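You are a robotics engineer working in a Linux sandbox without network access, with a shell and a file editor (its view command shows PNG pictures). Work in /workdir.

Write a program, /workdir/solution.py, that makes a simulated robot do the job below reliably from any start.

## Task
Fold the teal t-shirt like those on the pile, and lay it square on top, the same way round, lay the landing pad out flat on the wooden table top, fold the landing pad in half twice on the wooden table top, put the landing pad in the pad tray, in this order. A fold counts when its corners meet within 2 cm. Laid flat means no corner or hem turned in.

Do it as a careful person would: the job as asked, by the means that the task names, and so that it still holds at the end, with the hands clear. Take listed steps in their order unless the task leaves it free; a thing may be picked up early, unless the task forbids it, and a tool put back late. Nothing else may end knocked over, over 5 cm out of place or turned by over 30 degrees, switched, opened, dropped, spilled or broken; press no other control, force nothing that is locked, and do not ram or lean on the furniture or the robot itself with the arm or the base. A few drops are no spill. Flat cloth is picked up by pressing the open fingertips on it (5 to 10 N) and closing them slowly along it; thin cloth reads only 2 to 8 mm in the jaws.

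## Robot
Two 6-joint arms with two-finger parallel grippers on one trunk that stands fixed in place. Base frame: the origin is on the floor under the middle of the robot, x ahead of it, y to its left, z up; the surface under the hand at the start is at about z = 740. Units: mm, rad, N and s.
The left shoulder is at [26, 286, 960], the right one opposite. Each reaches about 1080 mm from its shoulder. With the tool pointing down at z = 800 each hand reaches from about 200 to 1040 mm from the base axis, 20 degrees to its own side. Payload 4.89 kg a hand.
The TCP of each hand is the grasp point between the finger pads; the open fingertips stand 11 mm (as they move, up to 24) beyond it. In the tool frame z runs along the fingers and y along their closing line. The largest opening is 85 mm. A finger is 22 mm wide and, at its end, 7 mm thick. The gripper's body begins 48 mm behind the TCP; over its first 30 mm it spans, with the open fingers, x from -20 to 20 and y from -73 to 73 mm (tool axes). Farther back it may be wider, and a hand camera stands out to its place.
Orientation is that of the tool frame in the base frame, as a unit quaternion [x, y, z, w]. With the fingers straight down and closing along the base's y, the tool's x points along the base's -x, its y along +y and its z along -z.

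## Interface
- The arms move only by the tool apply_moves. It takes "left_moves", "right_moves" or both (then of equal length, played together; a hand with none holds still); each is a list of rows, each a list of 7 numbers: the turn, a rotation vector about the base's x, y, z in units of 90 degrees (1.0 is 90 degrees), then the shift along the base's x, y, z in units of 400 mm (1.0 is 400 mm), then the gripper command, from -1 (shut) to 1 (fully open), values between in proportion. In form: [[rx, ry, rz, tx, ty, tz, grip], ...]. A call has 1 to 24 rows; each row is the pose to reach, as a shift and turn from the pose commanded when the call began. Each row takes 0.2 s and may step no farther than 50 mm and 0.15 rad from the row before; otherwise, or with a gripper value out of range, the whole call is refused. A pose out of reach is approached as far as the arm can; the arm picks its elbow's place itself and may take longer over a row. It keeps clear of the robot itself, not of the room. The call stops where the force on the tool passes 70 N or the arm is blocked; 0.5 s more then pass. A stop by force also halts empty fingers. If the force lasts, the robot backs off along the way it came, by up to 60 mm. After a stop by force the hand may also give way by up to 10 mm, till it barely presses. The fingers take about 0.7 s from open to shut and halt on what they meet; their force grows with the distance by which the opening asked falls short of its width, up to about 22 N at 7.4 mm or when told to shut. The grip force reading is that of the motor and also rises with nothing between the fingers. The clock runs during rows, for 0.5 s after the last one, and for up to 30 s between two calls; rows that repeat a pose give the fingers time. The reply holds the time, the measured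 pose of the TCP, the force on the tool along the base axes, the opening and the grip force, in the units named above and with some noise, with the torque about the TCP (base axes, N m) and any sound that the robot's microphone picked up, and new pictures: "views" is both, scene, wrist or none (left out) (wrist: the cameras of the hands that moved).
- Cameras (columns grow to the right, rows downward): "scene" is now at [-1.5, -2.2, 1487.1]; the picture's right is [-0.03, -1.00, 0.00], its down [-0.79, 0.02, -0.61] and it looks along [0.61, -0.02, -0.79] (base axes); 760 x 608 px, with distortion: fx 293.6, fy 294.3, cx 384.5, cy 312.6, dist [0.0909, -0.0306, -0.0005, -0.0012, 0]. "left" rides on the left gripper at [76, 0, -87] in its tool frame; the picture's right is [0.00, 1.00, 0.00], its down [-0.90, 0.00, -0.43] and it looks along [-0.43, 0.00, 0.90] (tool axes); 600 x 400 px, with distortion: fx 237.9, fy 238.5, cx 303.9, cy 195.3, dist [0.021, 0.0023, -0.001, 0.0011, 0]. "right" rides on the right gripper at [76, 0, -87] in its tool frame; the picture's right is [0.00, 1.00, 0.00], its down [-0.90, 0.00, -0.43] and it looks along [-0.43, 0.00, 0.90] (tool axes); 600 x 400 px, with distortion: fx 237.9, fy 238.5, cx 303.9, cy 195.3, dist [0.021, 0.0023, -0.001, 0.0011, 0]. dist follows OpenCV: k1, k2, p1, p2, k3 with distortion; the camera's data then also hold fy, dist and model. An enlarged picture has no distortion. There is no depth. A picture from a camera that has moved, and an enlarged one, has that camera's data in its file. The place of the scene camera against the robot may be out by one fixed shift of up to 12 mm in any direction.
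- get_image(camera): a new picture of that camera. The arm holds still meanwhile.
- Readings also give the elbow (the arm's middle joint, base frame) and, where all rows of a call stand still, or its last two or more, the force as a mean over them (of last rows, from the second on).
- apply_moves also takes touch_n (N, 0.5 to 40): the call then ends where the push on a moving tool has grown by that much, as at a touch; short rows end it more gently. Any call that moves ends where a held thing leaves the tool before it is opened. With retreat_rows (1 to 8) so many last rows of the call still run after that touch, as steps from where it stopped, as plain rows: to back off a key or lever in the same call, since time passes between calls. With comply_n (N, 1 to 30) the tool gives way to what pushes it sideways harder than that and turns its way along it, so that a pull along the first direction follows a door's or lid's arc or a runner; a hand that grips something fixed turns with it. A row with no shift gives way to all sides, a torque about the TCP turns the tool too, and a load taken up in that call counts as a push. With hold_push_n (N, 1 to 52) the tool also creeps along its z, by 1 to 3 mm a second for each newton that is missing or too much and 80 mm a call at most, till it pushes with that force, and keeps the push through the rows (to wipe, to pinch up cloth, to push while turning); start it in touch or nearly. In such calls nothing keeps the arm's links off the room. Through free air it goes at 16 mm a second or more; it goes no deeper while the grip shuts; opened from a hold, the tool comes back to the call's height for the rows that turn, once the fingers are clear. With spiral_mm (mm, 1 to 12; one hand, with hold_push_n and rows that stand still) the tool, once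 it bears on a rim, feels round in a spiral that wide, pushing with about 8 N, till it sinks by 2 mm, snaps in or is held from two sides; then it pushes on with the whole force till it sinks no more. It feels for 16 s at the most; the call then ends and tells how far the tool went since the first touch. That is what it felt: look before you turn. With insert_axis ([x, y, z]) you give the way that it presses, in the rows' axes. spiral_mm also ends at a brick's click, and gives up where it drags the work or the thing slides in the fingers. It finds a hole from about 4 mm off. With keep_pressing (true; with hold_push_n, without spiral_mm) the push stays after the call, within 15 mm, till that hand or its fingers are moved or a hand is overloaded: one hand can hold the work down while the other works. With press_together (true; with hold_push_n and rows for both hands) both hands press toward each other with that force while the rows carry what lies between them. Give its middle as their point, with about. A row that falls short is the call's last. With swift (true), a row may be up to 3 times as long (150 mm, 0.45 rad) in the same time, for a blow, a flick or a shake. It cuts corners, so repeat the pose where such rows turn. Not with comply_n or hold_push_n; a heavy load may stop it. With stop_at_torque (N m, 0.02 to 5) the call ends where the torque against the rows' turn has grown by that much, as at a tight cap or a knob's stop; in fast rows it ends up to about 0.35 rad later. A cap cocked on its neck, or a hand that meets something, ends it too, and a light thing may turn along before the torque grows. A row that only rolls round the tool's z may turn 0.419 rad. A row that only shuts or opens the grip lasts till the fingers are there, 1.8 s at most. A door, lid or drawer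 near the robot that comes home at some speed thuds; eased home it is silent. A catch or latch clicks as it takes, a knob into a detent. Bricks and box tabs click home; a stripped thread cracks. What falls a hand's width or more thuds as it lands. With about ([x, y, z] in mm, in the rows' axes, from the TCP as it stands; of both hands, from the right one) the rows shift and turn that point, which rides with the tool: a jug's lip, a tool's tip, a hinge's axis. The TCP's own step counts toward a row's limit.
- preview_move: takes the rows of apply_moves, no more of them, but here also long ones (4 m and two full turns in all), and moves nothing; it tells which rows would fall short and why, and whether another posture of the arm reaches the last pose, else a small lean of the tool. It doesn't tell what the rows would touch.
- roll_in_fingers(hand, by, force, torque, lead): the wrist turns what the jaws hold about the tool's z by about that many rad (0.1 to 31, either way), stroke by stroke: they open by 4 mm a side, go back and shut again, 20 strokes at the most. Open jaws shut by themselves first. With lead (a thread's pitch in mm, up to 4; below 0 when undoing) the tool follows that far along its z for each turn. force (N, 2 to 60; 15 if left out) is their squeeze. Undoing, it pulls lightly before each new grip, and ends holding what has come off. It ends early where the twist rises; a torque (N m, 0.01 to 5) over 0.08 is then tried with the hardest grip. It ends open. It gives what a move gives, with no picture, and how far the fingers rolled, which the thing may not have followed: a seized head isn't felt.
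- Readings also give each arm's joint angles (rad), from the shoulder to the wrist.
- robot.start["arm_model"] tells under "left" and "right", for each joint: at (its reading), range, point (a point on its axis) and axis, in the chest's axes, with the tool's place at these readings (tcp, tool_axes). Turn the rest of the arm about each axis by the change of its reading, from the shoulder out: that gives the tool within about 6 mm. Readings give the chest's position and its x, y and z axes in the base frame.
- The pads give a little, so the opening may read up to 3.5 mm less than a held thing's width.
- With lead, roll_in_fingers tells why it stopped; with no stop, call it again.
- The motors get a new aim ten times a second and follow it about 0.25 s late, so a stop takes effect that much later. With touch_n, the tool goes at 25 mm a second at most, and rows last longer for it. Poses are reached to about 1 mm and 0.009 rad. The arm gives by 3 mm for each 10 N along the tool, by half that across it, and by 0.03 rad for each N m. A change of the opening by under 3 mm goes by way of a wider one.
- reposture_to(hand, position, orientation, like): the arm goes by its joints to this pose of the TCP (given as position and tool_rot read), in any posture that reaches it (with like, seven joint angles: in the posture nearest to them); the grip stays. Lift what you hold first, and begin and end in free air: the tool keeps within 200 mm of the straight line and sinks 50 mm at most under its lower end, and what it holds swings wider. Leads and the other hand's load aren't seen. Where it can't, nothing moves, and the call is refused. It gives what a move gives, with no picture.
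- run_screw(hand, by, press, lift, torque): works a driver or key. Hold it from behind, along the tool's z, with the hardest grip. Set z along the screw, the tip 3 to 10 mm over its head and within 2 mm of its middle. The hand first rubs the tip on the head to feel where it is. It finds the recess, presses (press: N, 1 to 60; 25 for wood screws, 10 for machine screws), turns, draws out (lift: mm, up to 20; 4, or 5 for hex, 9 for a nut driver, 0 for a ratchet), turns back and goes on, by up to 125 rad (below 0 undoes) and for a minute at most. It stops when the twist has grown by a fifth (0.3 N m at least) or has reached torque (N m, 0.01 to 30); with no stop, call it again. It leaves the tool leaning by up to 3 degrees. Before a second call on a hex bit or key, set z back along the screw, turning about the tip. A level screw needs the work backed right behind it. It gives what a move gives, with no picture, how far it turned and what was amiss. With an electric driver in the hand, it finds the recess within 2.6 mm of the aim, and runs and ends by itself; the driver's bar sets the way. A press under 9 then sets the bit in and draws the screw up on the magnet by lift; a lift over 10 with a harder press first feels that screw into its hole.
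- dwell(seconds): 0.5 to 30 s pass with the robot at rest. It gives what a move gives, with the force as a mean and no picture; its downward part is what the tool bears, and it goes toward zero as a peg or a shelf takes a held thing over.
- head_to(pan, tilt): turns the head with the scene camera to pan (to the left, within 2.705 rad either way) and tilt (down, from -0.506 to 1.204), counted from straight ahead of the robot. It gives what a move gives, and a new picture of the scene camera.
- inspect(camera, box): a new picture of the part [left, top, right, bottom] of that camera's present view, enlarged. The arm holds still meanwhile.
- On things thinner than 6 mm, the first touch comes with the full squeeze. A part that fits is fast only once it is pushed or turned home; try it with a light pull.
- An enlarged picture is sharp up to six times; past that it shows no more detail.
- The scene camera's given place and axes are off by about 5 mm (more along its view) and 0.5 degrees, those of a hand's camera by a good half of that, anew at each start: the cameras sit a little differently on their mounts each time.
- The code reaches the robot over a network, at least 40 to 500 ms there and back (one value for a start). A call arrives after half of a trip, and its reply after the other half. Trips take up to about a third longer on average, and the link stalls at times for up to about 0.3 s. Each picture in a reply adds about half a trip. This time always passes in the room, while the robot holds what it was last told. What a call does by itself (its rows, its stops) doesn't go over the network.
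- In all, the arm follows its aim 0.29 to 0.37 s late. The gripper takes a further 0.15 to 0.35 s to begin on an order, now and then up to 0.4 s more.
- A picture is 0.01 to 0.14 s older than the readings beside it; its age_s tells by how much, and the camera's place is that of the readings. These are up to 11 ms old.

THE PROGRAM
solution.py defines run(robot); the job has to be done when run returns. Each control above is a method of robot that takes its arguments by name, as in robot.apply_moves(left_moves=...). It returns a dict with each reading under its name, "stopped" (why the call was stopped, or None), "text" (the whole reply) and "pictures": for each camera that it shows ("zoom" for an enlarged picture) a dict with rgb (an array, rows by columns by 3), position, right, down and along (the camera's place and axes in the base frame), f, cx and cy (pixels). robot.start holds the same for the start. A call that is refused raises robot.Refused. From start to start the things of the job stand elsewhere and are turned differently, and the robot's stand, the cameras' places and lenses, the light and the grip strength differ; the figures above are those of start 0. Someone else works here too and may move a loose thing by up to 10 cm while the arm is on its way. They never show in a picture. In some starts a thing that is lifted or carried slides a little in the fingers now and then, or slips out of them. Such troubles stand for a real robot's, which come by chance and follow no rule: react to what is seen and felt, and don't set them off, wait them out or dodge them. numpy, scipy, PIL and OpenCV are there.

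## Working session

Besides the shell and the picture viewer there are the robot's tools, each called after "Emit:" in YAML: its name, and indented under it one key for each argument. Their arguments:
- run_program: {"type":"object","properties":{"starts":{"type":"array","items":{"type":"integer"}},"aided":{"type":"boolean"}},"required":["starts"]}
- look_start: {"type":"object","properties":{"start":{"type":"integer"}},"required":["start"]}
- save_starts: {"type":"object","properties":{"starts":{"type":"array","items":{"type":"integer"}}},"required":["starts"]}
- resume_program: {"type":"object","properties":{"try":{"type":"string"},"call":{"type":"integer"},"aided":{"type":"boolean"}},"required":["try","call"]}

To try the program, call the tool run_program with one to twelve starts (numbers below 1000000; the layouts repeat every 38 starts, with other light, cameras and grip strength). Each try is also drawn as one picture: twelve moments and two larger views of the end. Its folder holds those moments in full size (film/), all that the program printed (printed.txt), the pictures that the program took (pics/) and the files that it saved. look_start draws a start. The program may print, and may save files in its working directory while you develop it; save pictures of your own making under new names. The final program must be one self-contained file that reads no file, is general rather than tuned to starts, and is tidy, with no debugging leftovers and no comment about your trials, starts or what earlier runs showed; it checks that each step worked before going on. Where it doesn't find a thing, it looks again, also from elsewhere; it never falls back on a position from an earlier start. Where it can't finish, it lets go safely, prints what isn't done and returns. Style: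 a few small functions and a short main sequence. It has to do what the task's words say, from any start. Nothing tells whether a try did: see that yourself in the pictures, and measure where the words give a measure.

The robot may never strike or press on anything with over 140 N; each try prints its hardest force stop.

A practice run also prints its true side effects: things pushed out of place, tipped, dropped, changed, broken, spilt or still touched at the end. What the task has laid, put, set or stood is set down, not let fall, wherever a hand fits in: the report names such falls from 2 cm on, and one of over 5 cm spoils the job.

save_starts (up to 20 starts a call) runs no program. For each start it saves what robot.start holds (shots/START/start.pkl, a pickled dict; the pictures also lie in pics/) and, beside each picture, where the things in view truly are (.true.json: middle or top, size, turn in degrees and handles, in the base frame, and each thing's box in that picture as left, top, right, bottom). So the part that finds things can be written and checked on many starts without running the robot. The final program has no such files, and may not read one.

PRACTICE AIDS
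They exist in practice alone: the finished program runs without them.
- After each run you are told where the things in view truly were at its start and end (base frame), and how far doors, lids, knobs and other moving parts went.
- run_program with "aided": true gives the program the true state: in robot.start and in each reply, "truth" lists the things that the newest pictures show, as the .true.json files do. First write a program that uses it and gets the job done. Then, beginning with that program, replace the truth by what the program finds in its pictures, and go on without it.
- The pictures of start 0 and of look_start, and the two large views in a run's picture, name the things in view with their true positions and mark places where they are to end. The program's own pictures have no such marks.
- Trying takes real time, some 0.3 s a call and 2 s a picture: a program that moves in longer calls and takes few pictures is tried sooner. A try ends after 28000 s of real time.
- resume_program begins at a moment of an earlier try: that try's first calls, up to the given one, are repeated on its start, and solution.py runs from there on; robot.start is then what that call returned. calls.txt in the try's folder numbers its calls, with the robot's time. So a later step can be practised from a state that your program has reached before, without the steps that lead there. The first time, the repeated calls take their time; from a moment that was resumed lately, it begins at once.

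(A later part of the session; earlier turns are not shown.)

View /workdir/my/m.png

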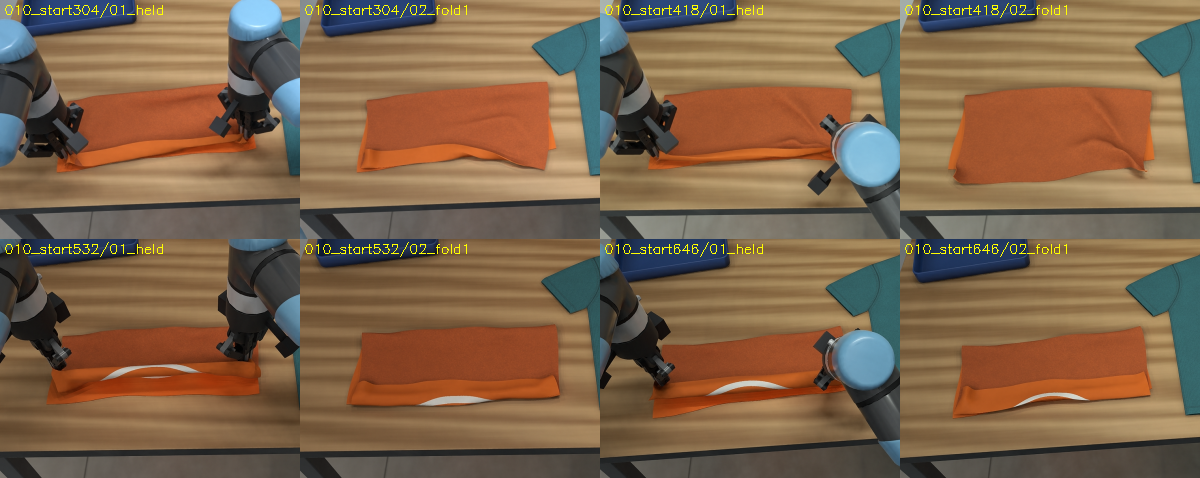

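```bash
cd /workdir; ls; wc -l src/*.py dev/*.py
```

```text
__pycache__
dev
my
old
pics
runs
shots
solution.py
src
start0
tools
  105 src/00_head.py
  165 src/10_arms.py
  143 src/20_eye.py
  120 src/30_cloth.py
  175 src/40_job.py
  152 dev/base.py
   61 dev/dbg.py
   40 dev/e1.py
   58 dev/e10.py
   61 dev/e2.py
   36 dev/e3.py
   18 dev/e4.py
   96 dev/e5.py
  106 dev/e6.py
   25 dev/e7.py
   57 dev/e8.py
   82 dev/e9.py
    6 dev/ident.py
    8 dev/once.py
   18 dev/padonly.py
   88 dev/spy.py
   33 dev/v14.py
   81 dev/v16.py
   90 dev/v17.py
   39 dev/x.py
 1863 total
```

```bash
cd /workdir; cat src/00_head.py src/10_arms.py
```

```text
"""Folds the t-shirt onto the pile; lays the landing pad out, folds it twice and puts it in its tray.

Every fold is made alike: two hands pinch the cloth on the fold line, lift it till it hangs, and lay it down again.
"""
import itertools

import cv2
import numpy as np
from scipy import ndimage
from scipy.optimize import least_squares
from scipy.spatial.transform import Rotation as Rot

HANDS = ("left", "right")
SIDE = {"left": 1, "right": -1}
UP = np.array([0.0, 0.0, 1.0])
QUARTER = np.pi / 2
TABLE = 740.0               # height of the table top
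TIP = 24.0                  # shut fingertips beyond the TCP
REACH = 803.0               # usable stretch from shoulder to wrist
PAD_SIDE = 380.0
PILE_TOP = 42.0
TRAY_RIM = 35.0


class Failed(Exception):
    """A step did not work out."""


def require(condition, otherwise):
    if not condition:
        raise Failed(otherwise)


# ---------------------------------------------------------------- geometry

def unit(angle):
    return np.array([np.cos(angle), np.sin(angle)])


def heading(v):
    return float(np.arctan2(v[1], v[0]))


def wrap(angle, period=2 * np.pi):
    return (angle + period / 2) % period - period / 2


def area(outline):
    return cv2.contourArea(np.float32(outline))


def hull(outline):
    return cv2.convexHull(np.float32(outline))[:, 0]


def depth(outline, point):
    """How far the point lies inside the outline."""
    return cv2.pointPolygonTest(np.float32(outline), (float(point[0]), float(point[1])), True)


def evenly(outline, step=3.0):
    ring = np.vstack([outline, outline[:1]])
    way = np.r_[0, np.cumsum(np.linalg.norm(np.diff(ring, axis=0), axis=1))]
    return np.stack([np.interp(np.arange(0, way[-1] + 1e-6, step), way, axis) for axis in ring.T], 1)


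class Frame:
    """A rectangle on the table: u runs along its angle, v to the left of that."""

    def __init__(self, centre, angle, size=(0, 0)):
        self.centre, self.angle, self.size = np.array(centre, float), angle, np.array(size, float)
        self.axes = np.array([unit(angle), unit(angle + QUARTER)])

    @classmethod
    def fitted(cls, outline, near):
        """The rectangle that follows an outline's sides, with u the direction closest to `near`."""
        chords = (outline - np.roll(outline, 12, 0)) @ [1, 1j]
        axes = cls((0, 0), near + wrap(np.angle((chords ** 4).sum()) / 4 - near, QUARTER))
        low, high = np.percentile(axes.local(outline), [5, 95], axis=0)
        return cls(axes.at(*(low + high) / 2), axes.angle, high - low)

    def at(self, u, v=0.0):
        return self.centre + (u, v) @ self.axes

    def local(self, points):
        return (points - self.centre) @ self.axes.T

    def turned(self, quarters):
        return Frame(self.centre, self.angle + quarters * QUARTER, np.roll(self.size, quarters))

    def lengthwise(self):
        """The same rectangle with u along its long side, away from the robot."""
        return self.turned(-1 if self.angle > 0 else 1) if self.size[1] > 1.4 * self.size[0] else self

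    def edges(self, outline, u):
        """The v of the outline's left and right edge at u."""
        local = self.local(outline)
        off = np.abs(local[:, 0] - u)
        across = local[off < off.min() + 5, 1]
        return np.array([across.max(), across.min()])

    def rim(self):
        return evenly(self.centre + np.array([(1, 1), (-1, 1), (-1, -1), (1, -1)]) * self.size / 2 @ self.axes, 24)


# ---------------------------------------------------------------- arms

def pose(xy, height, yaw=0.0, lean=(0, 0), opening=0.0):
    """Fingertips at xy and height over the table; the wrist leans toward `lean` (rad)."""
    return np.array([xy[0], xy[1], height, yaw, lean[0], lean[1], opening], float)


def moved(p, by=(0, 0, 0), opening=None):
    return np.r_[p[:3] + by, p[3:6], p[6] if opening is None else opening]


def rotation(p):
    return Rot.from_rotvec([-p[5], p[4], 0]) * Rot.from_quat([-np.sin(p[3] / 2), np.cos(p[3] / 2), 0, 0])


def tcp(p):
    return p[:3] + TABLE * UP - rotation(p).apply(TIP * UP)


def arm_shape(hand, p):
    """The arm's stretch, its pan angle and balls (x, y, z, radius) that cover its links."""
    tx, ty, tz = rotation(p).as_matrix().T
    base = np.array([60.0, 420.0 * SIDE[hand], 960.0])
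    tip = p[:3] + TABLE * UP
    wrist = tip - 266 * tz
    span = max(np.hypot(*(wrist - base)[:2]), 135)
    pan = heading(wrist - base) + SIDE[hand] * np.arcsin(134 / span)
    out, left = np.r_[unit(pan), 0], np.r_[unit(pan + np.pi / 2), 0]
    inward = -SIDE[hand] * left
    link = np.cross(tz, left)
    link /= np.linalg.norm(link)
    knuckle = wrist - 100 * link
    far, high = (knuckle - base) @ out, (knuckle - base)[2]
    stretch = np.hypot(far, high)
    rise = np.arctan2(high, far) + np.arccos(np.clip((stretch ** 2 + 425 ** 2 - 392 ** 2) / (850 * stretch), -1, 1))
    elbow = base + 425 * (np.cos(rise) * out + np.sin(rise) * UP)
    rods = [(base - 120 * UP, base, 70, 3), (base, base + 150 * inward, 90, 3),
            (base + 138 * inward, elbow + 138 * inward, 64, 9), (elbow, elbow + 150 * inward, 98, 3),
            (elbow, knuckle - 127 * inward, 44, 9), (knuckle - 145 * inward, knuckle, 44, 4),
            (knuckle - 20 * link, wrist, 44, 4), (wrist - 20 * tz, tip - 110 * tz, 44, 5),
            (tip - 90 * tz - 42 * ty, tip - 90 * tz + 42 * ty, 26, 3),
            (tip - 115 * tz + 50 * tx, tip - 115 * tz + 80 * tx, 25, 2), (tip - 50 * tz, tip - 12 * tz, 18, 2)]
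    balls = [np.c_[np.linspace(a, b, n), np.full(n, r)] for a, b, r, n in rods]
    return stretch, pan, np.vstack(balls)


def reaching(hand, p):
    """The pose, leaned toward the shoulder as far as it takes to reach it."""
    home = np.array([60, 420 * SIDE[hand]]) - p[:2]
    p = p.copy()
    for _ in range(40):
        if arm_shape(hand, p)[0] <= REACH:
            break
        p[4:6] += 0.03 * home / np.linalg.norm(home)
    return p


def arm_gap(step):
    a, b = (arm_shape(h, step[h])[2] for h in HANDS)
    return (np.linalg.norm(a[:, None, :3] - b[None, :, :3], axis=2) - a[:, None, 3] - b[None, :, 3]).min()


def eased(step, gap=15):
    """The step, with the wrists leaned so that the arms reach it and keep apart."""
    for lean in np.arange(0, 0.5, 0.04):
        poses = {h: reaching(h, p + pose((0, 0), 0, 0, (0, SIDE[h] * lean))) for h, p in step.items()}
        if len(poses) < 2 or arm_gap(poses) > gap:
            break
    return poses


def straight(start, end, pace):
    """The rows from one step to another."""
    change = {h: end[h] - start[h] for h in start}
    n = int(max(max(np.linalg.norm(d[:3]) / pace, np.linalg.norm(d[3:6]) / 0.11) for d in change.values())) + 1
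    return [{h: start[h] + change[h] * (i + 1) / n for h in start} for i in range(n)]


def feasible(step, spare=70):
    """Whether the two arms can take these poses with little leaning."""
    for hand, p in step.items():
        stretch, pan, _ = arm_shape(hand, p)
        if not 180 < stretch < REACH + spare or abs(p[3] - pan) > 3:
            return False
    return arm_gap({h: reaching(h, p) for h, p in step.items()}) > 15


class Arms:
    """Moves the hands through poses, each step given as {hand: pose}."""

    def __init__(self, robot):
        self.robot, self.state, self.laden = robot, robot.start, []
        self.grip = {h: self.opening(h) if self.opening(h) > 18 else 0.0 for h in HANDS}

    def opening(self, hand):
        return self.state[hand + "_opening"]

    def at(self, hand):
        rot = Rot.from_quat(self.state[hand + "_tool_rot"])
        back = -rot.apply(UP)
        lean = back[:2] / np.sinc(np.arccos(min(back[2], 1.0)) / np.pi)
        ahead = (Rot.from_rotvec([lean[1], -lean[0], 0]) * rot).apply([-1, 0, 0])
        tip = np.array(self.state[hand + "_position"]) - TIP * back
        pan = -SIDE[hand] * self.state[hand + "_joint angles"][0]
        return pose(tip, tip[2] - TABLE, pan + wrap(heading(ahead) - pan), lean, self.grip[hand])

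    def play(self, rows, **options):
        moves = {}
        for h in rows[0]:
            now = self.at(h)
            moves[h + "_moves"] = [np.r_[(rotation(r[h]) * rotation(now).inv()).as_rotvec() / (np.pi / 2),
                                         (tcp(r[h]) - tcp(now)) / 400,
                                         np.clip(r[h][6] / 42.5 - 1, -1, 1)].tolist() for r in rows]
        self.state = self.robot.apply_moves(**moves, **options)
        self.grip.update({h: p[6] for h, p in rows[-1].items()})

    def go(self, *steps, pace=42):
        """Runs through the steps at `pace` mm a row, and goes on if cloth slips from a hand."""
        rows = [{h: self.at(h) for h in steps[0]}]
        for step in steps:
            way = straight(rows[-1], eased(step), pace)
            if len(step) == 2 and min(map(arm_gap, way)) < 10:
                way = straight(rows[-1], eased(min(way, key=arm_gap), 30), pace)
                way += straight(way[-1], eased(step), pace)
            rows += way
        del rows[0]
        while rows:
            self.play(rows[:24])
            misses = [max(np.linalg.norm((self.at(h) - p)[:6] * np.repeat([1, 150], 3)) for h, p in row.items())
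                      for row in rows[:24]]
            if "left the tool" in (self.state["stopped"] or ""):
                return self.go(*rows[np.argmin(misses):], pace=pace + 1)
            require(not self.state["stopped"] and misses[-1] < 16, "an arm was held up")
            rows = rows[24:]

    def park(self, aside=0):
        """Takes the hands out of the head camera's view."""
        self.put_down()
        risen = {h: moved(self.at(h), max(150 - self.at(h)[2], 0) * UP) for h in HANDS}
        parked = {"left": pose((560 - aside, 580 + aside), 300), "right": pose((560 - aside, -680 - aside / 2), 300)}
        if any(np.linalg.norm(risen[h][:3] - parked[h][:3]) > 10 for h in HANDS):
            self.go(risen, parked)

    def holding(self, hands):
        return all(self.opening(h) > 0.8 for h in hands)

    def tension(self):
        """The pull of what is stretched between the hands."""
        pull = np.subtract(self.state["right_wrist_force"], self.state["left_wrist_force"])
        return pull[:2] @ unit(heading(self.at("left") - self.at("right"))) / 2

    def let_go(self, opening):
        opened = {h: moved(self.at(h), opening=opening) for h in self.laden}
        self.laden = []
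        self.play([opened])
        self.go({h: moved(p, -rotation(p).apply(40 * UP)) for h, p in opened.items()}, pace=15)

    def put_down(self):
        """Lowers whatever the hands hold till they touch, and lets go."""
        if self.laden:
            now = {h: self.at(h) for h in self.laden}
            self.play(straight(now, {h: moved(p, min(15 - p[2], 0) * UP) for h, p in now.items()}, 20), touch_n=4)
            self.let_go(50)
```

```bash
cd /workdir; cat src/20_eye.py
```

```text
# ---------------------------------------------------------------- pictures

# log(red / green) and log(blue / green), counted from those of the wood
TINTS = {"wood": (0, 0), "face": (0.43, -0.49), "back": (0.43, -0.17), "grey": (-0.22, 0.35),
         "teal": (-0.8, 0.42), "blue": (-0.69, 0.9), "joint": (-0.58, 0.57)}
COLOURS = {"t-shirt": ["teal"], "pile": ["teal"], "pad": ["face", "back"], "tray": ["blue"]}


def project(cam, points):
    seen = (np.asarray(points, float) - cam["position"]) @ np.c_[cam["right"], cam["down"], cam["along"]]
    flat = seen[..., :2] / np.maximum(seen[..., 2:], 1)
    k1, k2 = cam.get("dist", (0, 0))[:2]
    r2 = np.minimum((flat ** 2).sum(-1, keepdims=True), 2)
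    return flat * (1 + k1 * r2 + k2 * r2 ** 2) * cam["f"] + (cam["cx"], cam["cy"])


def raised(xy, height):
    xy = np.atleast_2d(xy)
    return np.c_[xy, np.full(len(xy), TABLE + height)]


def corrected(cam, error):
    turn = Rot.from_rotvec(error[3:])
    return {**cam, "position": cam["position"] + error[:3], **{k: turn.apply(cam[k]) for k in ("right", "down", "along")}}


def morph(mask, how, size):
    return cv2.morphologyEx(np.uint8(mask), how, cv2.getStructuringElement(cv2.MORPH_ELLIPSE, (size | 1, size | 1)))


class View:
    """An undistorted picture with its pixels sorted by colour."""

    def __init__(self, cam):
        self.cam = cam
        self.logs = np.log(cv2.GaussianBlur(np.float32(cam["rgb"]), (0, 0), 1) + 4)
        tint = self.logs[..., ::2] - self.logs[..., 1:2]
        wood = np.abs(tint - (0.24, -0.39)).max(-1) < 0.16
        tint -= np.median(tint[wood], 0) if wood.any() else (0.24, -0.39)
        self.light = self.logs[..., 1] - np.median(self.logs[wood | ~wood.any(), 1])
        self.kind = np.argmin([np.linalg.norm(tint - t, axis=-1) for t in TINTS.values()], 0)

    def mask(self, *tints):
        return np.isin(self.kind, [list(TINTS).index(t) for t in tints])

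    def share(self, tints, places, height=0):
        """The part of these places on the table that shows one of the tints."""
        pixels = project(self.cam, raised(places, height))
        return ndimage.map_coordinates(np.float32(self.mask(*tints)), pixels.T[::-1], order=0).mean()

    def on_plane(self, pixels, height):
        c = self.cam
        flat = (np.atleast_2d(pixels) - (c["cx"], c["cy"])) / c["f"]
        rays = flat @ [c["right"], c["down"]] + c["along"]
        return c["position"][:2] + rays[:, :2] * (TABLE + height - c["position"][2]) / np.minimum(rays[:, 2:], -0.05)

    def outlines(self, tints, height):
        """The outlines in mm of the sizeable patches of these tints with their white print, the largest first."""
        mask = morph(self.mask(*tints), cv2.MORPH_OPEN, 3)
        white = self.mask("grey") & (self.light > 0) & morph(mask, cv2.MORPH_DILATE, int(self.cam["f"] / 22))
        if "face" in tints:
            mask = morph(mask | morph(white, cv2.MORPH_OPEN, 3), cv2.MORPH_CLOSE, 7)
        found = sorted(cv2.findContours(mask, cv2.RETR_EXTERNAL, cv2.CHAIN_APPROX_NONE)[0], key=cv2.contourArea)
        outlines = [self.on_plane(c[:, 0], height) for c in found[::-1]]
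        return [evenly(o) for o in outlines if area(o) > 12000 and np.linalg.norm(o.mean(0)) < 1400]


class Eye:
    """Finds things on the table in enlarged pictures."""

    def __init__(self, robot, arms):
        self.robot, self.arms, self.error, self.pan = robot, arms, np.zeros(6), None

    def turn(self, pan):
        if pan != self.pan:
            self.pan, self.scene = pan, self.robot.head_to(pan=pan - 0.1, tilt=0.92)["pictures"]["scene"]

    def look(self, places=None, height=0, camera="scene"):
        cam = self.scene if camera == "scene" else self.robot.start["pictures"][camera]
        size = np.array(cam["rgb"].shape[1::-1])
        box = np.r_[0, 0, size]
        if places is not None:
            pixels = project(cam, raised(places, height))
            low = np.clip(pixels.min(0) - 25, 0, size - 60)
            box = np.r_[low, np.clip(pixels.max(0) + 25, low + 60, size)]
        zoom = self.robot.inspect(camera=camera, box=box.astype(int).tolist())["pictures"]["zoom"]
        return View(corrected(zoom, self.error * (camera == "scene")))

    def find(self, thing, height, near=None, rank=0):
        """The outline of a thing: the patch nearest to a place, or else that of this rank in size."""
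        for aside, pan in ((0, 0), (200, 0), (200, 0.45), (200, -0.45)):
            self.arms.park(aside)
            self.turn(pan)
            patches = self.look().outlines(COLOURS[thing], height)[rank:]
            if not patches:
                continue
            rough = patches[0] if near is None else max(patches, key=lambda o: depth(o, near))
            self.view = self.look(rough, height)
            patches = [o for o in self.view.outlines(COLOURS[thing], height) if depth(hull(o), rough.mean(0)) > 0]
            if patches:
                return patches[0]
        raise Failed(f"the {thing} is nowhere to be seen")

    def confirm(self, outline, height):
        """Makes sure that no bare table shows where a thing was seen."""
        inward = outline.mean(0) - outline
        inside = outline + 10 * inward / np.linalg.norm(inward, axis=1, keepdims=True)
        inside = [p for p in inside if depth(outline, p) > 5]
        require(self.look(outline, height).share(["wood"], inside, height) < 0.07, "something has been moved")

    def fingertip(self, p):
        """The camera, the end of the dark fingers at pose p, and the pixel where it shows."""
        view = self.look(Frame(p[:2], 0, (120, 120)).rim(), p[2])
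        end = p[:3] + TABLE * UP + rotation(p).apply([11, 0, -7])
        at, back = project(view.cam, [end, end - rotation(p).apply(UP)])
        steps = np.array([at - back, (at - back)[::-1] * (-1, 1)])
        light = view.logs.max(-1)
        pixels = np.stack(np.indices(light.shape)[::-1], -1)
        ahead, aside = np.moveaxis((pixels - at) @ np.linalg.inv(steps), -1, 0)
        near = (np.abs(aside) < 45) & (np.abs(ahead + 10) < 45)
        dark = (light < np.percentile(light[near], 3) + 0.4) & ~view.mask("teal", "blue")
        dark = near & (morph(dark, cv2.MORPH_OPEN, 7) > 0)
        if not dark.any():
            return None
        last = np.percentile(ahead[dark], 99.5)
        middle = np.percentile(aside[dark & (ahead > last - 10)], [3, 97]).mean()
        return view.cam, end, at + (last, middle) @ steps

    def calibrate(self):
        """Finds how the head camera sits on its mount, from where it sees the fingertips."""
        self.turn(0)
        sights = []
        for spots in (((720, 200), (720, -400)), ((470, 130), (520, -330)), ((480, -80), (740, -240))):
            self.arms.go({h: pose(xy, 90, heading(xy), 0.45 * unit(heading(xy))) for h, xy in zip(HANDS, spots)})
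            sights += filter(None, (self.fingertip(self.arms.at(h)) for h in HANDS))
        scale = np.repeat([8, 0.008], 3)

        def misfit(e):
            return np.concatenate([e] + [(project(corrected(c, e * scale), p) - seen) * 1000 / c["f"] for c, p, seen in sights])
        rough = least_squares(misfit, np.zeros(6), loss="soft_l1").x
        self.error += least_squares(misfit, rough, loss="cauchy", f_scale=2).x * scale
```

```bash
cd /workdir; cat src/30_cloth.py src/40_job.py
```

```text
# ---------------------------------------------------------------- handling cloth

# Ways to lay hanging cloth down: (u, height, lean along u) of the hands, in the frame that the cloth is to fill
SIDES_UNDER = [(120, 345, 0), (-75, 151, 0), (70, 14, 0.6)]
HEM_UNDER = [(130, 205, 0), (120, 195, 0), (-95, 25, -0.6)]
SPREAD = [(-220, 460, 0), (-215, 350, 0), (119, 45, 0), (159, 12, 0)]
DOUBLED = [(-110, 215, 0), (-105, 180, 0), (80, 11, 0.6)]
# Turns of the two hands that make their jaws close along u, or across it
ALONG, ACROSS = (-QUARTER, QUARTER), (0, 0)


def abreast(frame, half, u, height, lean=0.0, turns=ALONG, opening=0.0):
    """Both hands side by side in a frame, leaning apart if they are close."""
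    splay = np.interp(half, (90, 130), (0.2, 0)) * abs(np.sin(turns[0]))
    return {h: pose(frame.at(u, SIDE[h] * half), height, frame.angle + turn, (lean, SIDE[h] * splay) @ frame.axes, opening)
            for h, turn in zip(HANDS, turns)}


def between(left, right):
    """The frame and the half distance of two hands at these places."""
    return Frame((left + right) / 2, wrap(heading(left - right) - QUARTER)), np.linalg.norm(left - right) / 2


class Bench:
    """The robot at its table."""

    def __init__(self, robot):
        self.arms = Arms(robot)
        self.eye = Eye(robot, self.arms)
        self.table, self.seen, self.pinched = None, {}, []

    def find(self, thing, height, near=None, rank=0):
        self.seen[thing] = self.eye.find(thing, height, near, rank)
        return self.seen[thing]

    def room(self, thing, wishes, steps):
        """The frame nearest to one of the wishes that is free for a thing and lets the arms run steps(frame)."""
        others = [hull(o) for name, o in self.seen.items() if name != thing]
        shifts = itertools.product(range(-300, 301, 30), range(-510, 511, 30), range(-300, 301, 75))
        for (x, y, turn), wish in itertools.product(sorted(shifts, key=np.linalg.norm), wishes):
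            frame = Frame(wish.centre + (x, y), wish.angle + turn / 500, wish.size)
            if (all(depth(self.table, p) > 25 and all(depth(o, p) < -35 for o in others) for p in frame.rim())
                    and all(map(feasible, steps(frame)))):
                return frame
        raise Failed(f"there is no room for the {thing}")

    def pinch(self, thing, grips, inward=(0, 0)):
        """Presses the open fingers on the cloth and shuts them, the hands giving way by `inward`."""
        arms = self.arms
        arms.go(*({h: moved(p, z * UP) for h, p in grips.items()} for z in (130, 65)))
        self.eye.confirm(self.seen[thing], min(p[2] for p in grips.values()))
        self.pinched = [p[:2] for p in grips.values()]
        arms.go({h: moved(p, rotation(p).apply(13 * (p[6] / 85) ** 2.3 * UP)) for h, p in grips.items()}, pace=25)
        now, arms.laden = {h: arms.at(h) for h in grips}, list(grips)
        arms.play([{h: moved(p, SIDE[h] * part * np.r_[inward, 0], p[6] * (1 - part)) for h, p in now.items()}
                   for part in ((0, 0, 0.33, 0.67, 1, 1, 1) if any(inward) else (0, 0, 1, 1))], hold_push_n=7.5)
        arms.play([{h: moved(arms.at(h), 1.5 * UP) for h in grips}] * 3)
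        require(arms.holding(grips), f"a pinch missed the {thing}")

    def take(self, thing, left, right, height=2, turns=ALONG, opening=48, slack=15):
        """Pinches cloth at two places, raises it a little and draws it taut."""
        frame, half = between(left, right)
        inward = 20 if turns == ACROSS else 0
        self.pinch(thing, abreast(frame, half, 0, height, 0, turns, opening), -inward * frame.axes[1])
        half -= inward
        for half in np.arange(half, half + slack + 1, 3 if slack < 20 else 6):
            self.arms.go(*[abreast(frame, half, 0, 60, 0, turns)] * 4)
            require(self.arms.holding(HANDS), f"the {thing} slipped out")
            if self.arms.tension() > 2:
                break

    def lay(self, thing, wishes, way):
        """Lifts what both hands hold till it hangs, and lays it down near one of the wishes."""
        here, half = between(*(self.arms.at(h)[:2] for h in HANDS))
        half -= max(self.arms.tension() - 4, 0) / 1.5
        turns = [self.arms.at(h)[3] - here.angle for h in HANDS]

        def steps(frame):
            return [abreast(frame, half, *point, turns) for point in way]
        frame = self.room(thing, wishes, lambda f: steps(f) + [abreast(f.lengthwise(), f.size.min() / 2 - 20, 0, 0)])
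        first, *rest = steps(frame)
        halfway = Frame((3 * here.centre + frame.at(way[0][0])) / 4, (3 * here.angle + frame.angle) / 4)
        self.arms.go(abreast(halfway, half, 0, way[0][1], 0, turns), first, pace=32)
        self.arms.go(*rest, pace=22)
        self.pinched = [p[:2] for p in rest[-1].values()]
        return frame

    def smooth_out(self, ahead):
        """Undoes the pleats of two pinches: the fingers open on the table while the hands move apart."""
        frame, half = between(*(self.arms.at(h)[:2] for h in HANDS))
        self.arms.go(abreast(frame, half, 0, 2, 0, ACROSS), pace=10)
        self.arms.play([eased(abreast(frame, half + 27 * part, ahead * u, 2 - 4 * part ** 2, 0, ACROSS, 54 * part))
                        for part, u in zip((0, 0, 0.2, 0.4, 0.6, 0.8, 1, 1, 1, 1), (0,) * 7 + (7, 14, 21))], hold_push_n=5)
        self.arms.let_go(54)

    def halve(self, thing, frame, wishes, way, insets=(17, 17), u=0, **grip):
        """Folds the cloth that fills the frame across its middle."""
        left, right = frame.edges(self.seen[thing], u) - np.multiply(insets, (1, -1))
        self.take(thing, frame.at(u, left), frame.at(u, right), **grip)
        laid = self.lay(thing, wishes, way)
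        self.arms.let_go(26)
        return laid

    def tow(self, thing, hand, pack, goal, onto, inset, turn, heights, overrun):
        """Draws folded cloth by its leading edge from the frame `pack` up into the frame `goal`."""
        grip, clear, rest = heights
        lead = pack.size[0] / 2 - inset

        def at(frame, ahead, height, opening=0):
            return {hand: pose(frame.at(lead + ahead), height, frame.angle + turn, opening=opening)}
        self.pinch(thing, at(pack, 0, grip, 56))
        run_up = np.clip(-goal.local(pack.centre)[0] - 40, 120, 260)
        self.arms.go(at(pack, 5, grip + 45), pace=20)
        require(self.arms.holding([hand]), f"the {thing} slipped out")
        self.arms.go(at(pack, 20, grip + 55), at(goal, -run_up, clear), pace=20)
        self.eye.confirm(self.seen[onto], 20)
        self.arms.go(at(goal, -110, clear), at(goal, overrun - 20, rest + 32), at(goal, overrun, rest), pace=16)
        self.arms.let_go(40)


# ---------------------------------------------------------------- the t-shirt

def survey(bench):
    bench.eye.calibrate()
    bench.arms.park()
    wood = bench.eye.look().outlines(["wood"], 0)
    require(wood, "the table is nowhere to be seen")
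    bench.table = hull(np.vstack(wood))
    bench.find("tray", TRAY_RIM / 2)
    bench.find("pad", 2)
    bench.find("pile", PILE_TOP / 2, rank=1)
    return from_above(bench, PILE_TOP - 8)


def from_above(bench, height):
    """The frame of what tops the pile, as the right hand's camera sees it."""
    middle = bench.seen["pile"].mean(0)
    bench.arms.go({"right": pose(middle + (25, 0), 290, 0, (0.1, 0), 85)})
    patches = bench.eye.look(camera="right").outlines(COLOURS["pile"], height)
    require(patches, "the pile is nowhere to be seen")
    return Frame.fitted(max(patches, key=lambda o: depth(o, middle)), 0)


def fold_sides(bench, pile):
    """Lifts the shirt by its left fold line and lays it down with both sides underneath."""
    outline = bench.find("t-shirt", 3)
    shirt = Frame.fitted(outline, pile.angle)
    hem = -shirt.size[0] / 2
    line = shirt.edges(outline, hem + 100).mean() + 0.45 * pile.size[1]
    shoulder, hem = shirt.turned(-1).edges(outline, -line)
    bench.take("t-shirt", shirt.at(hem + 16, line), shirt.at(shoulder - 18, line), 4, (-QUARTER, -QUARTER))
    wish = Frame(shirt.at(30, -40), 0.87, (pile.size[1], shoulder - hem))
    laid = bench.lay("t-shirt", [wish], SIDES_UNDER)
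    bench.arms.let_go(26)
    strip = Frame.fitted(bench.find("t-shirt", 10, laid.centre), laid.angle - QUARTER)
    require(abs(strip.size[1] - pile.size[1]) < 45 and strip.size[0] > 1.7 * pile.size[0], "the shirt's sides are not folded")
    return strip


def fold_across(bench, strip, pile):
    """Lifts the strip by its middle and lays it beside the pile, the hem under the neck."""
    strip = Frame.fitted(bench.find("t-shirt", 10, strip.centre), strip.angle)
    wish = Frame(pile.at(0, 340), pile.angle, pile.size)
    laid = bench.halve("t-shirt", strip, [wish], HEM_UNDER, (20, 20), height=8, slack=0)
    pack = Frame.fitted(bench.find("t-shirt", 16, laid.centre), laid.angle)
    require(np.abs(pack.size - pile.size).max() < 45, "the shirt is not folded across")
    return pack


def stack(bench, pack, pile):
    bench.find("pile", PILE_TOP / 2, pile.centre)
    pack = Frame.fitted(bench.find("t-shirt", 16, pack.centre), pack.angle)
    pile = from_above(bench, PILE_TOP - 8)
    bench.tow("t-shirt", "right", pack.turned(-1), pile.turned(-1), "pile", 38, QUARTER, (14, PILE_TOP + 58, PILE_TOP + 20), -2)
    bench.arms.park()
    top = from_above(bench, PILE_TOP + 16)
    require(np.linalg.norm(top.centre - pile.centre) < 30 and (top.size < pile.size + 45).all(), "the shirt is not square on the pile")
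    del bench.seen["t-shirt"]


# ---------------------------------------------------------------- the landing pad

def corners(outline):
    """The outline's pointed corners: their tips, their inward directions and how far they are from square."""
    before, after = (np.roll(outline, k, 0) - outline for k in (10, -10))
    sense = np.sign(cv2.contourArea(np.float32(outline), True))
    angles = np.angle((before @ [1, 1j]) / (after @ [1, 1j])) * sense % (2 * np.pi)
    tips = np.flatnonzero((angles == ndimage.minimum_filter1d(angles, 21, mode="wrap")) & (angles < 2.4))
    return [(outline[i], unit(heading(before[i] + after[i])), abs(angles[i] - QUARTER)) for i in tips]


def clear_grip(bench, grip, toward):
    """The place to pinch, shifted toward another till the fingers are on the table and off the tray."""
    jaws = np.outer((-26, 0, 26), unit(heading(toward - grip)))
    for place in np.linspace(grip, toward, 20):
        if all(depth(bench.table, p) > 12 and depth(bench.seen["tray"], p) < -18 for p in place + jaws):
            break
    return place


def corner_grips(bench, outline):
    """Places to pinch at the two corners that most likely end one edge and have not been pleated."""
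    choices = []
    for (left, into_left, odd_left), (right, into_right, odd_right) in itertools.permutations(corners(outline), 2):
        frame, half = between(left, right)
        wanted = np.array([left + 22 * into_left - 22 * frame.axes[1], right + 22 * into_right + 22 * frame.axes[1]])
        grips = [clear_grip(bench, p, wanted.mean(0)) for p in wanted]
        line, apart = between(*grips)
        if half > 70 and abs(frame.angle) < 1.7 and all(feasible(abreast(line, w, 0, 0, turns=ACROSS), 0) for w in (apart, apart - 20)):
            spread = min(half, PAD_SIDE / 2) / 2 + 2 * abs(frame.local(outline.mean(0))[0])
            pleats = sum(np.linalg.norm(p - q) < 70 for p in grips for q in bench.pinched)
            flaws = 40 * (odd_left + odd_right + abs(frame.angle)) + 100 * pleats + np.linalg.norm(grips - wanted)
            choices.append((spread - flaws, grips))
    require(choices, "the pad shows no corners to take it by")
    return max(choices, key=lambda choice: choice[0])[1]


def lay_flat(bench):
    """Lifts the pad by two corners and lays it down face up."""
    outline = bench.find("pad", 2)
    face_up = bench.eye.view.mask("face").sum() > bench.eye.view.mask("back").sum()
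    grips = corner_grips(bench, outline)
    line, half = between(*grips)
    ahead = 1 if (line.local(outline.mean(0))[0] < 0) == face_up else -1
    bench.take("pad", *grips, turns=ACROSS, slack=0.7 * PAD_SIDE - half)
    laid = bench.lay("pad", [Frame((560, -30), 0, (PAD_SIDE + 20, PAD_SIDE + 20))], np.multiply(SPREAD, (ahead, 1, 1)))
    bench.smooth_out(ahead)
    outline = bench.find("pad", 2)
    flat = Frame.fitted(outline, laid.angle)
    tips = Frame(flat.centre, flat.angle, (PAD_SIDE, PAD_SIDE)).rim()
    require(min(depth(outline, p) for p in tips) > -22 and area(outline) > 0.94 * PAD_SIDE ** 2, "the pad does not lie flat")
    return flat


def fold_once(bench, flat):
    laid = bench.halve("pad", flat, [Frame((540, -30), -0.7, (PAD_SIDE / 2, PAD_SIDE))], DOUBLED, u=-3)
    half = Frame.fitted(bench.find("pad", 5), laid.angle)
    require(np.abs(half.size - laid.size).max() < 20, "the corners of the first fold do not meet")
    return half


def fold_again(bench, half):
    """Folds the doubled pad and lays it before the tray, the new fold toward it."""
    tray = Frame.fitted(bench.find("tray", TRAY_RIM / 2), QUARTER / 2)
    wishes = [Frame(side.at(-320), side.angle, (PAD_SIDE / 2, PAD_SIDE / 2)) for side in map(tray.turned, (-1, 0, 1))]
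    insets = (17, 9) if half.angle > 0 else (9, 17)
    laid = bench.halve("pad", half.lengthwise(), wishes, DOUBLED, insets, height=4, opening=56)
    pack = Frame.fitted(bench.find("pad", 10), laid.angle)
    require(np.abs(pack.size - laid.size).max() < 30, "the corners of the second fold do not meet")
    return pack


def fold_pad(bench):
    flat = attempt(5, lay_flat, bench)
    return fold_again(bench, fold_once(bench, flat))


def put_in_tray(bench, pack):
    pack = Frame.fitted(bench.find("pad", 10), pack.angle)
    outline = bench.find("tray", TRAY_RIM / 2)
    tray = Frame.fitted(outline, heading(outline.mean(0) - pack.at(-200)))
    bench.tow("pad", "left", pack, tray, "tray", 18, 0, (8, TRAY_RIM + 48, 20), 8)
    outline = bench.find("pad", 14)
    require((np.abs(tray.local(outline)) < tray.size / 2 - 15).all(), "the pad is not inside the tray")


# ---------------------------------------------------------------- the job

def attempt(tries, step, bench, *known):
    """Repeats a step till it works; after a failure the hands first set down what they hold."""
    for left in reversed(range(tries)):
        try:
            return step(bench, *known)
        except (Failed, bench.arms.robot.Refused) as why:
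            print(f"{step.__name__}: {why}")
            bench.arms.put_down()
            require(left, why)


def run(robot):
    bench = Bench(robot)
    to_do = ["fold the t-shirt", "lay it on the pile", "lay out and fold the landing pad", "put it in the tray"]
    try:
        pile = attempt(2, survey, bench)
        strip = attempt(3, fold_sides, bench, pile)
        shirt = attempt(3, fold_across, bench, strip, pile)
        to_do.pop(0)
        attempt(3, stack, bench, shirt, pile)
        to_do.pop(0)
        pad = attempt(4, fold_pad, bench)
        to_do.pop(0)
        attempt(3, put_in_tray, bench, pad)
        print("The job is done.")
    except (Failed, robot.Refused) as why:
        print(f"Gave up, as {why}. Not done: {', '.join(to_do)}.")
```

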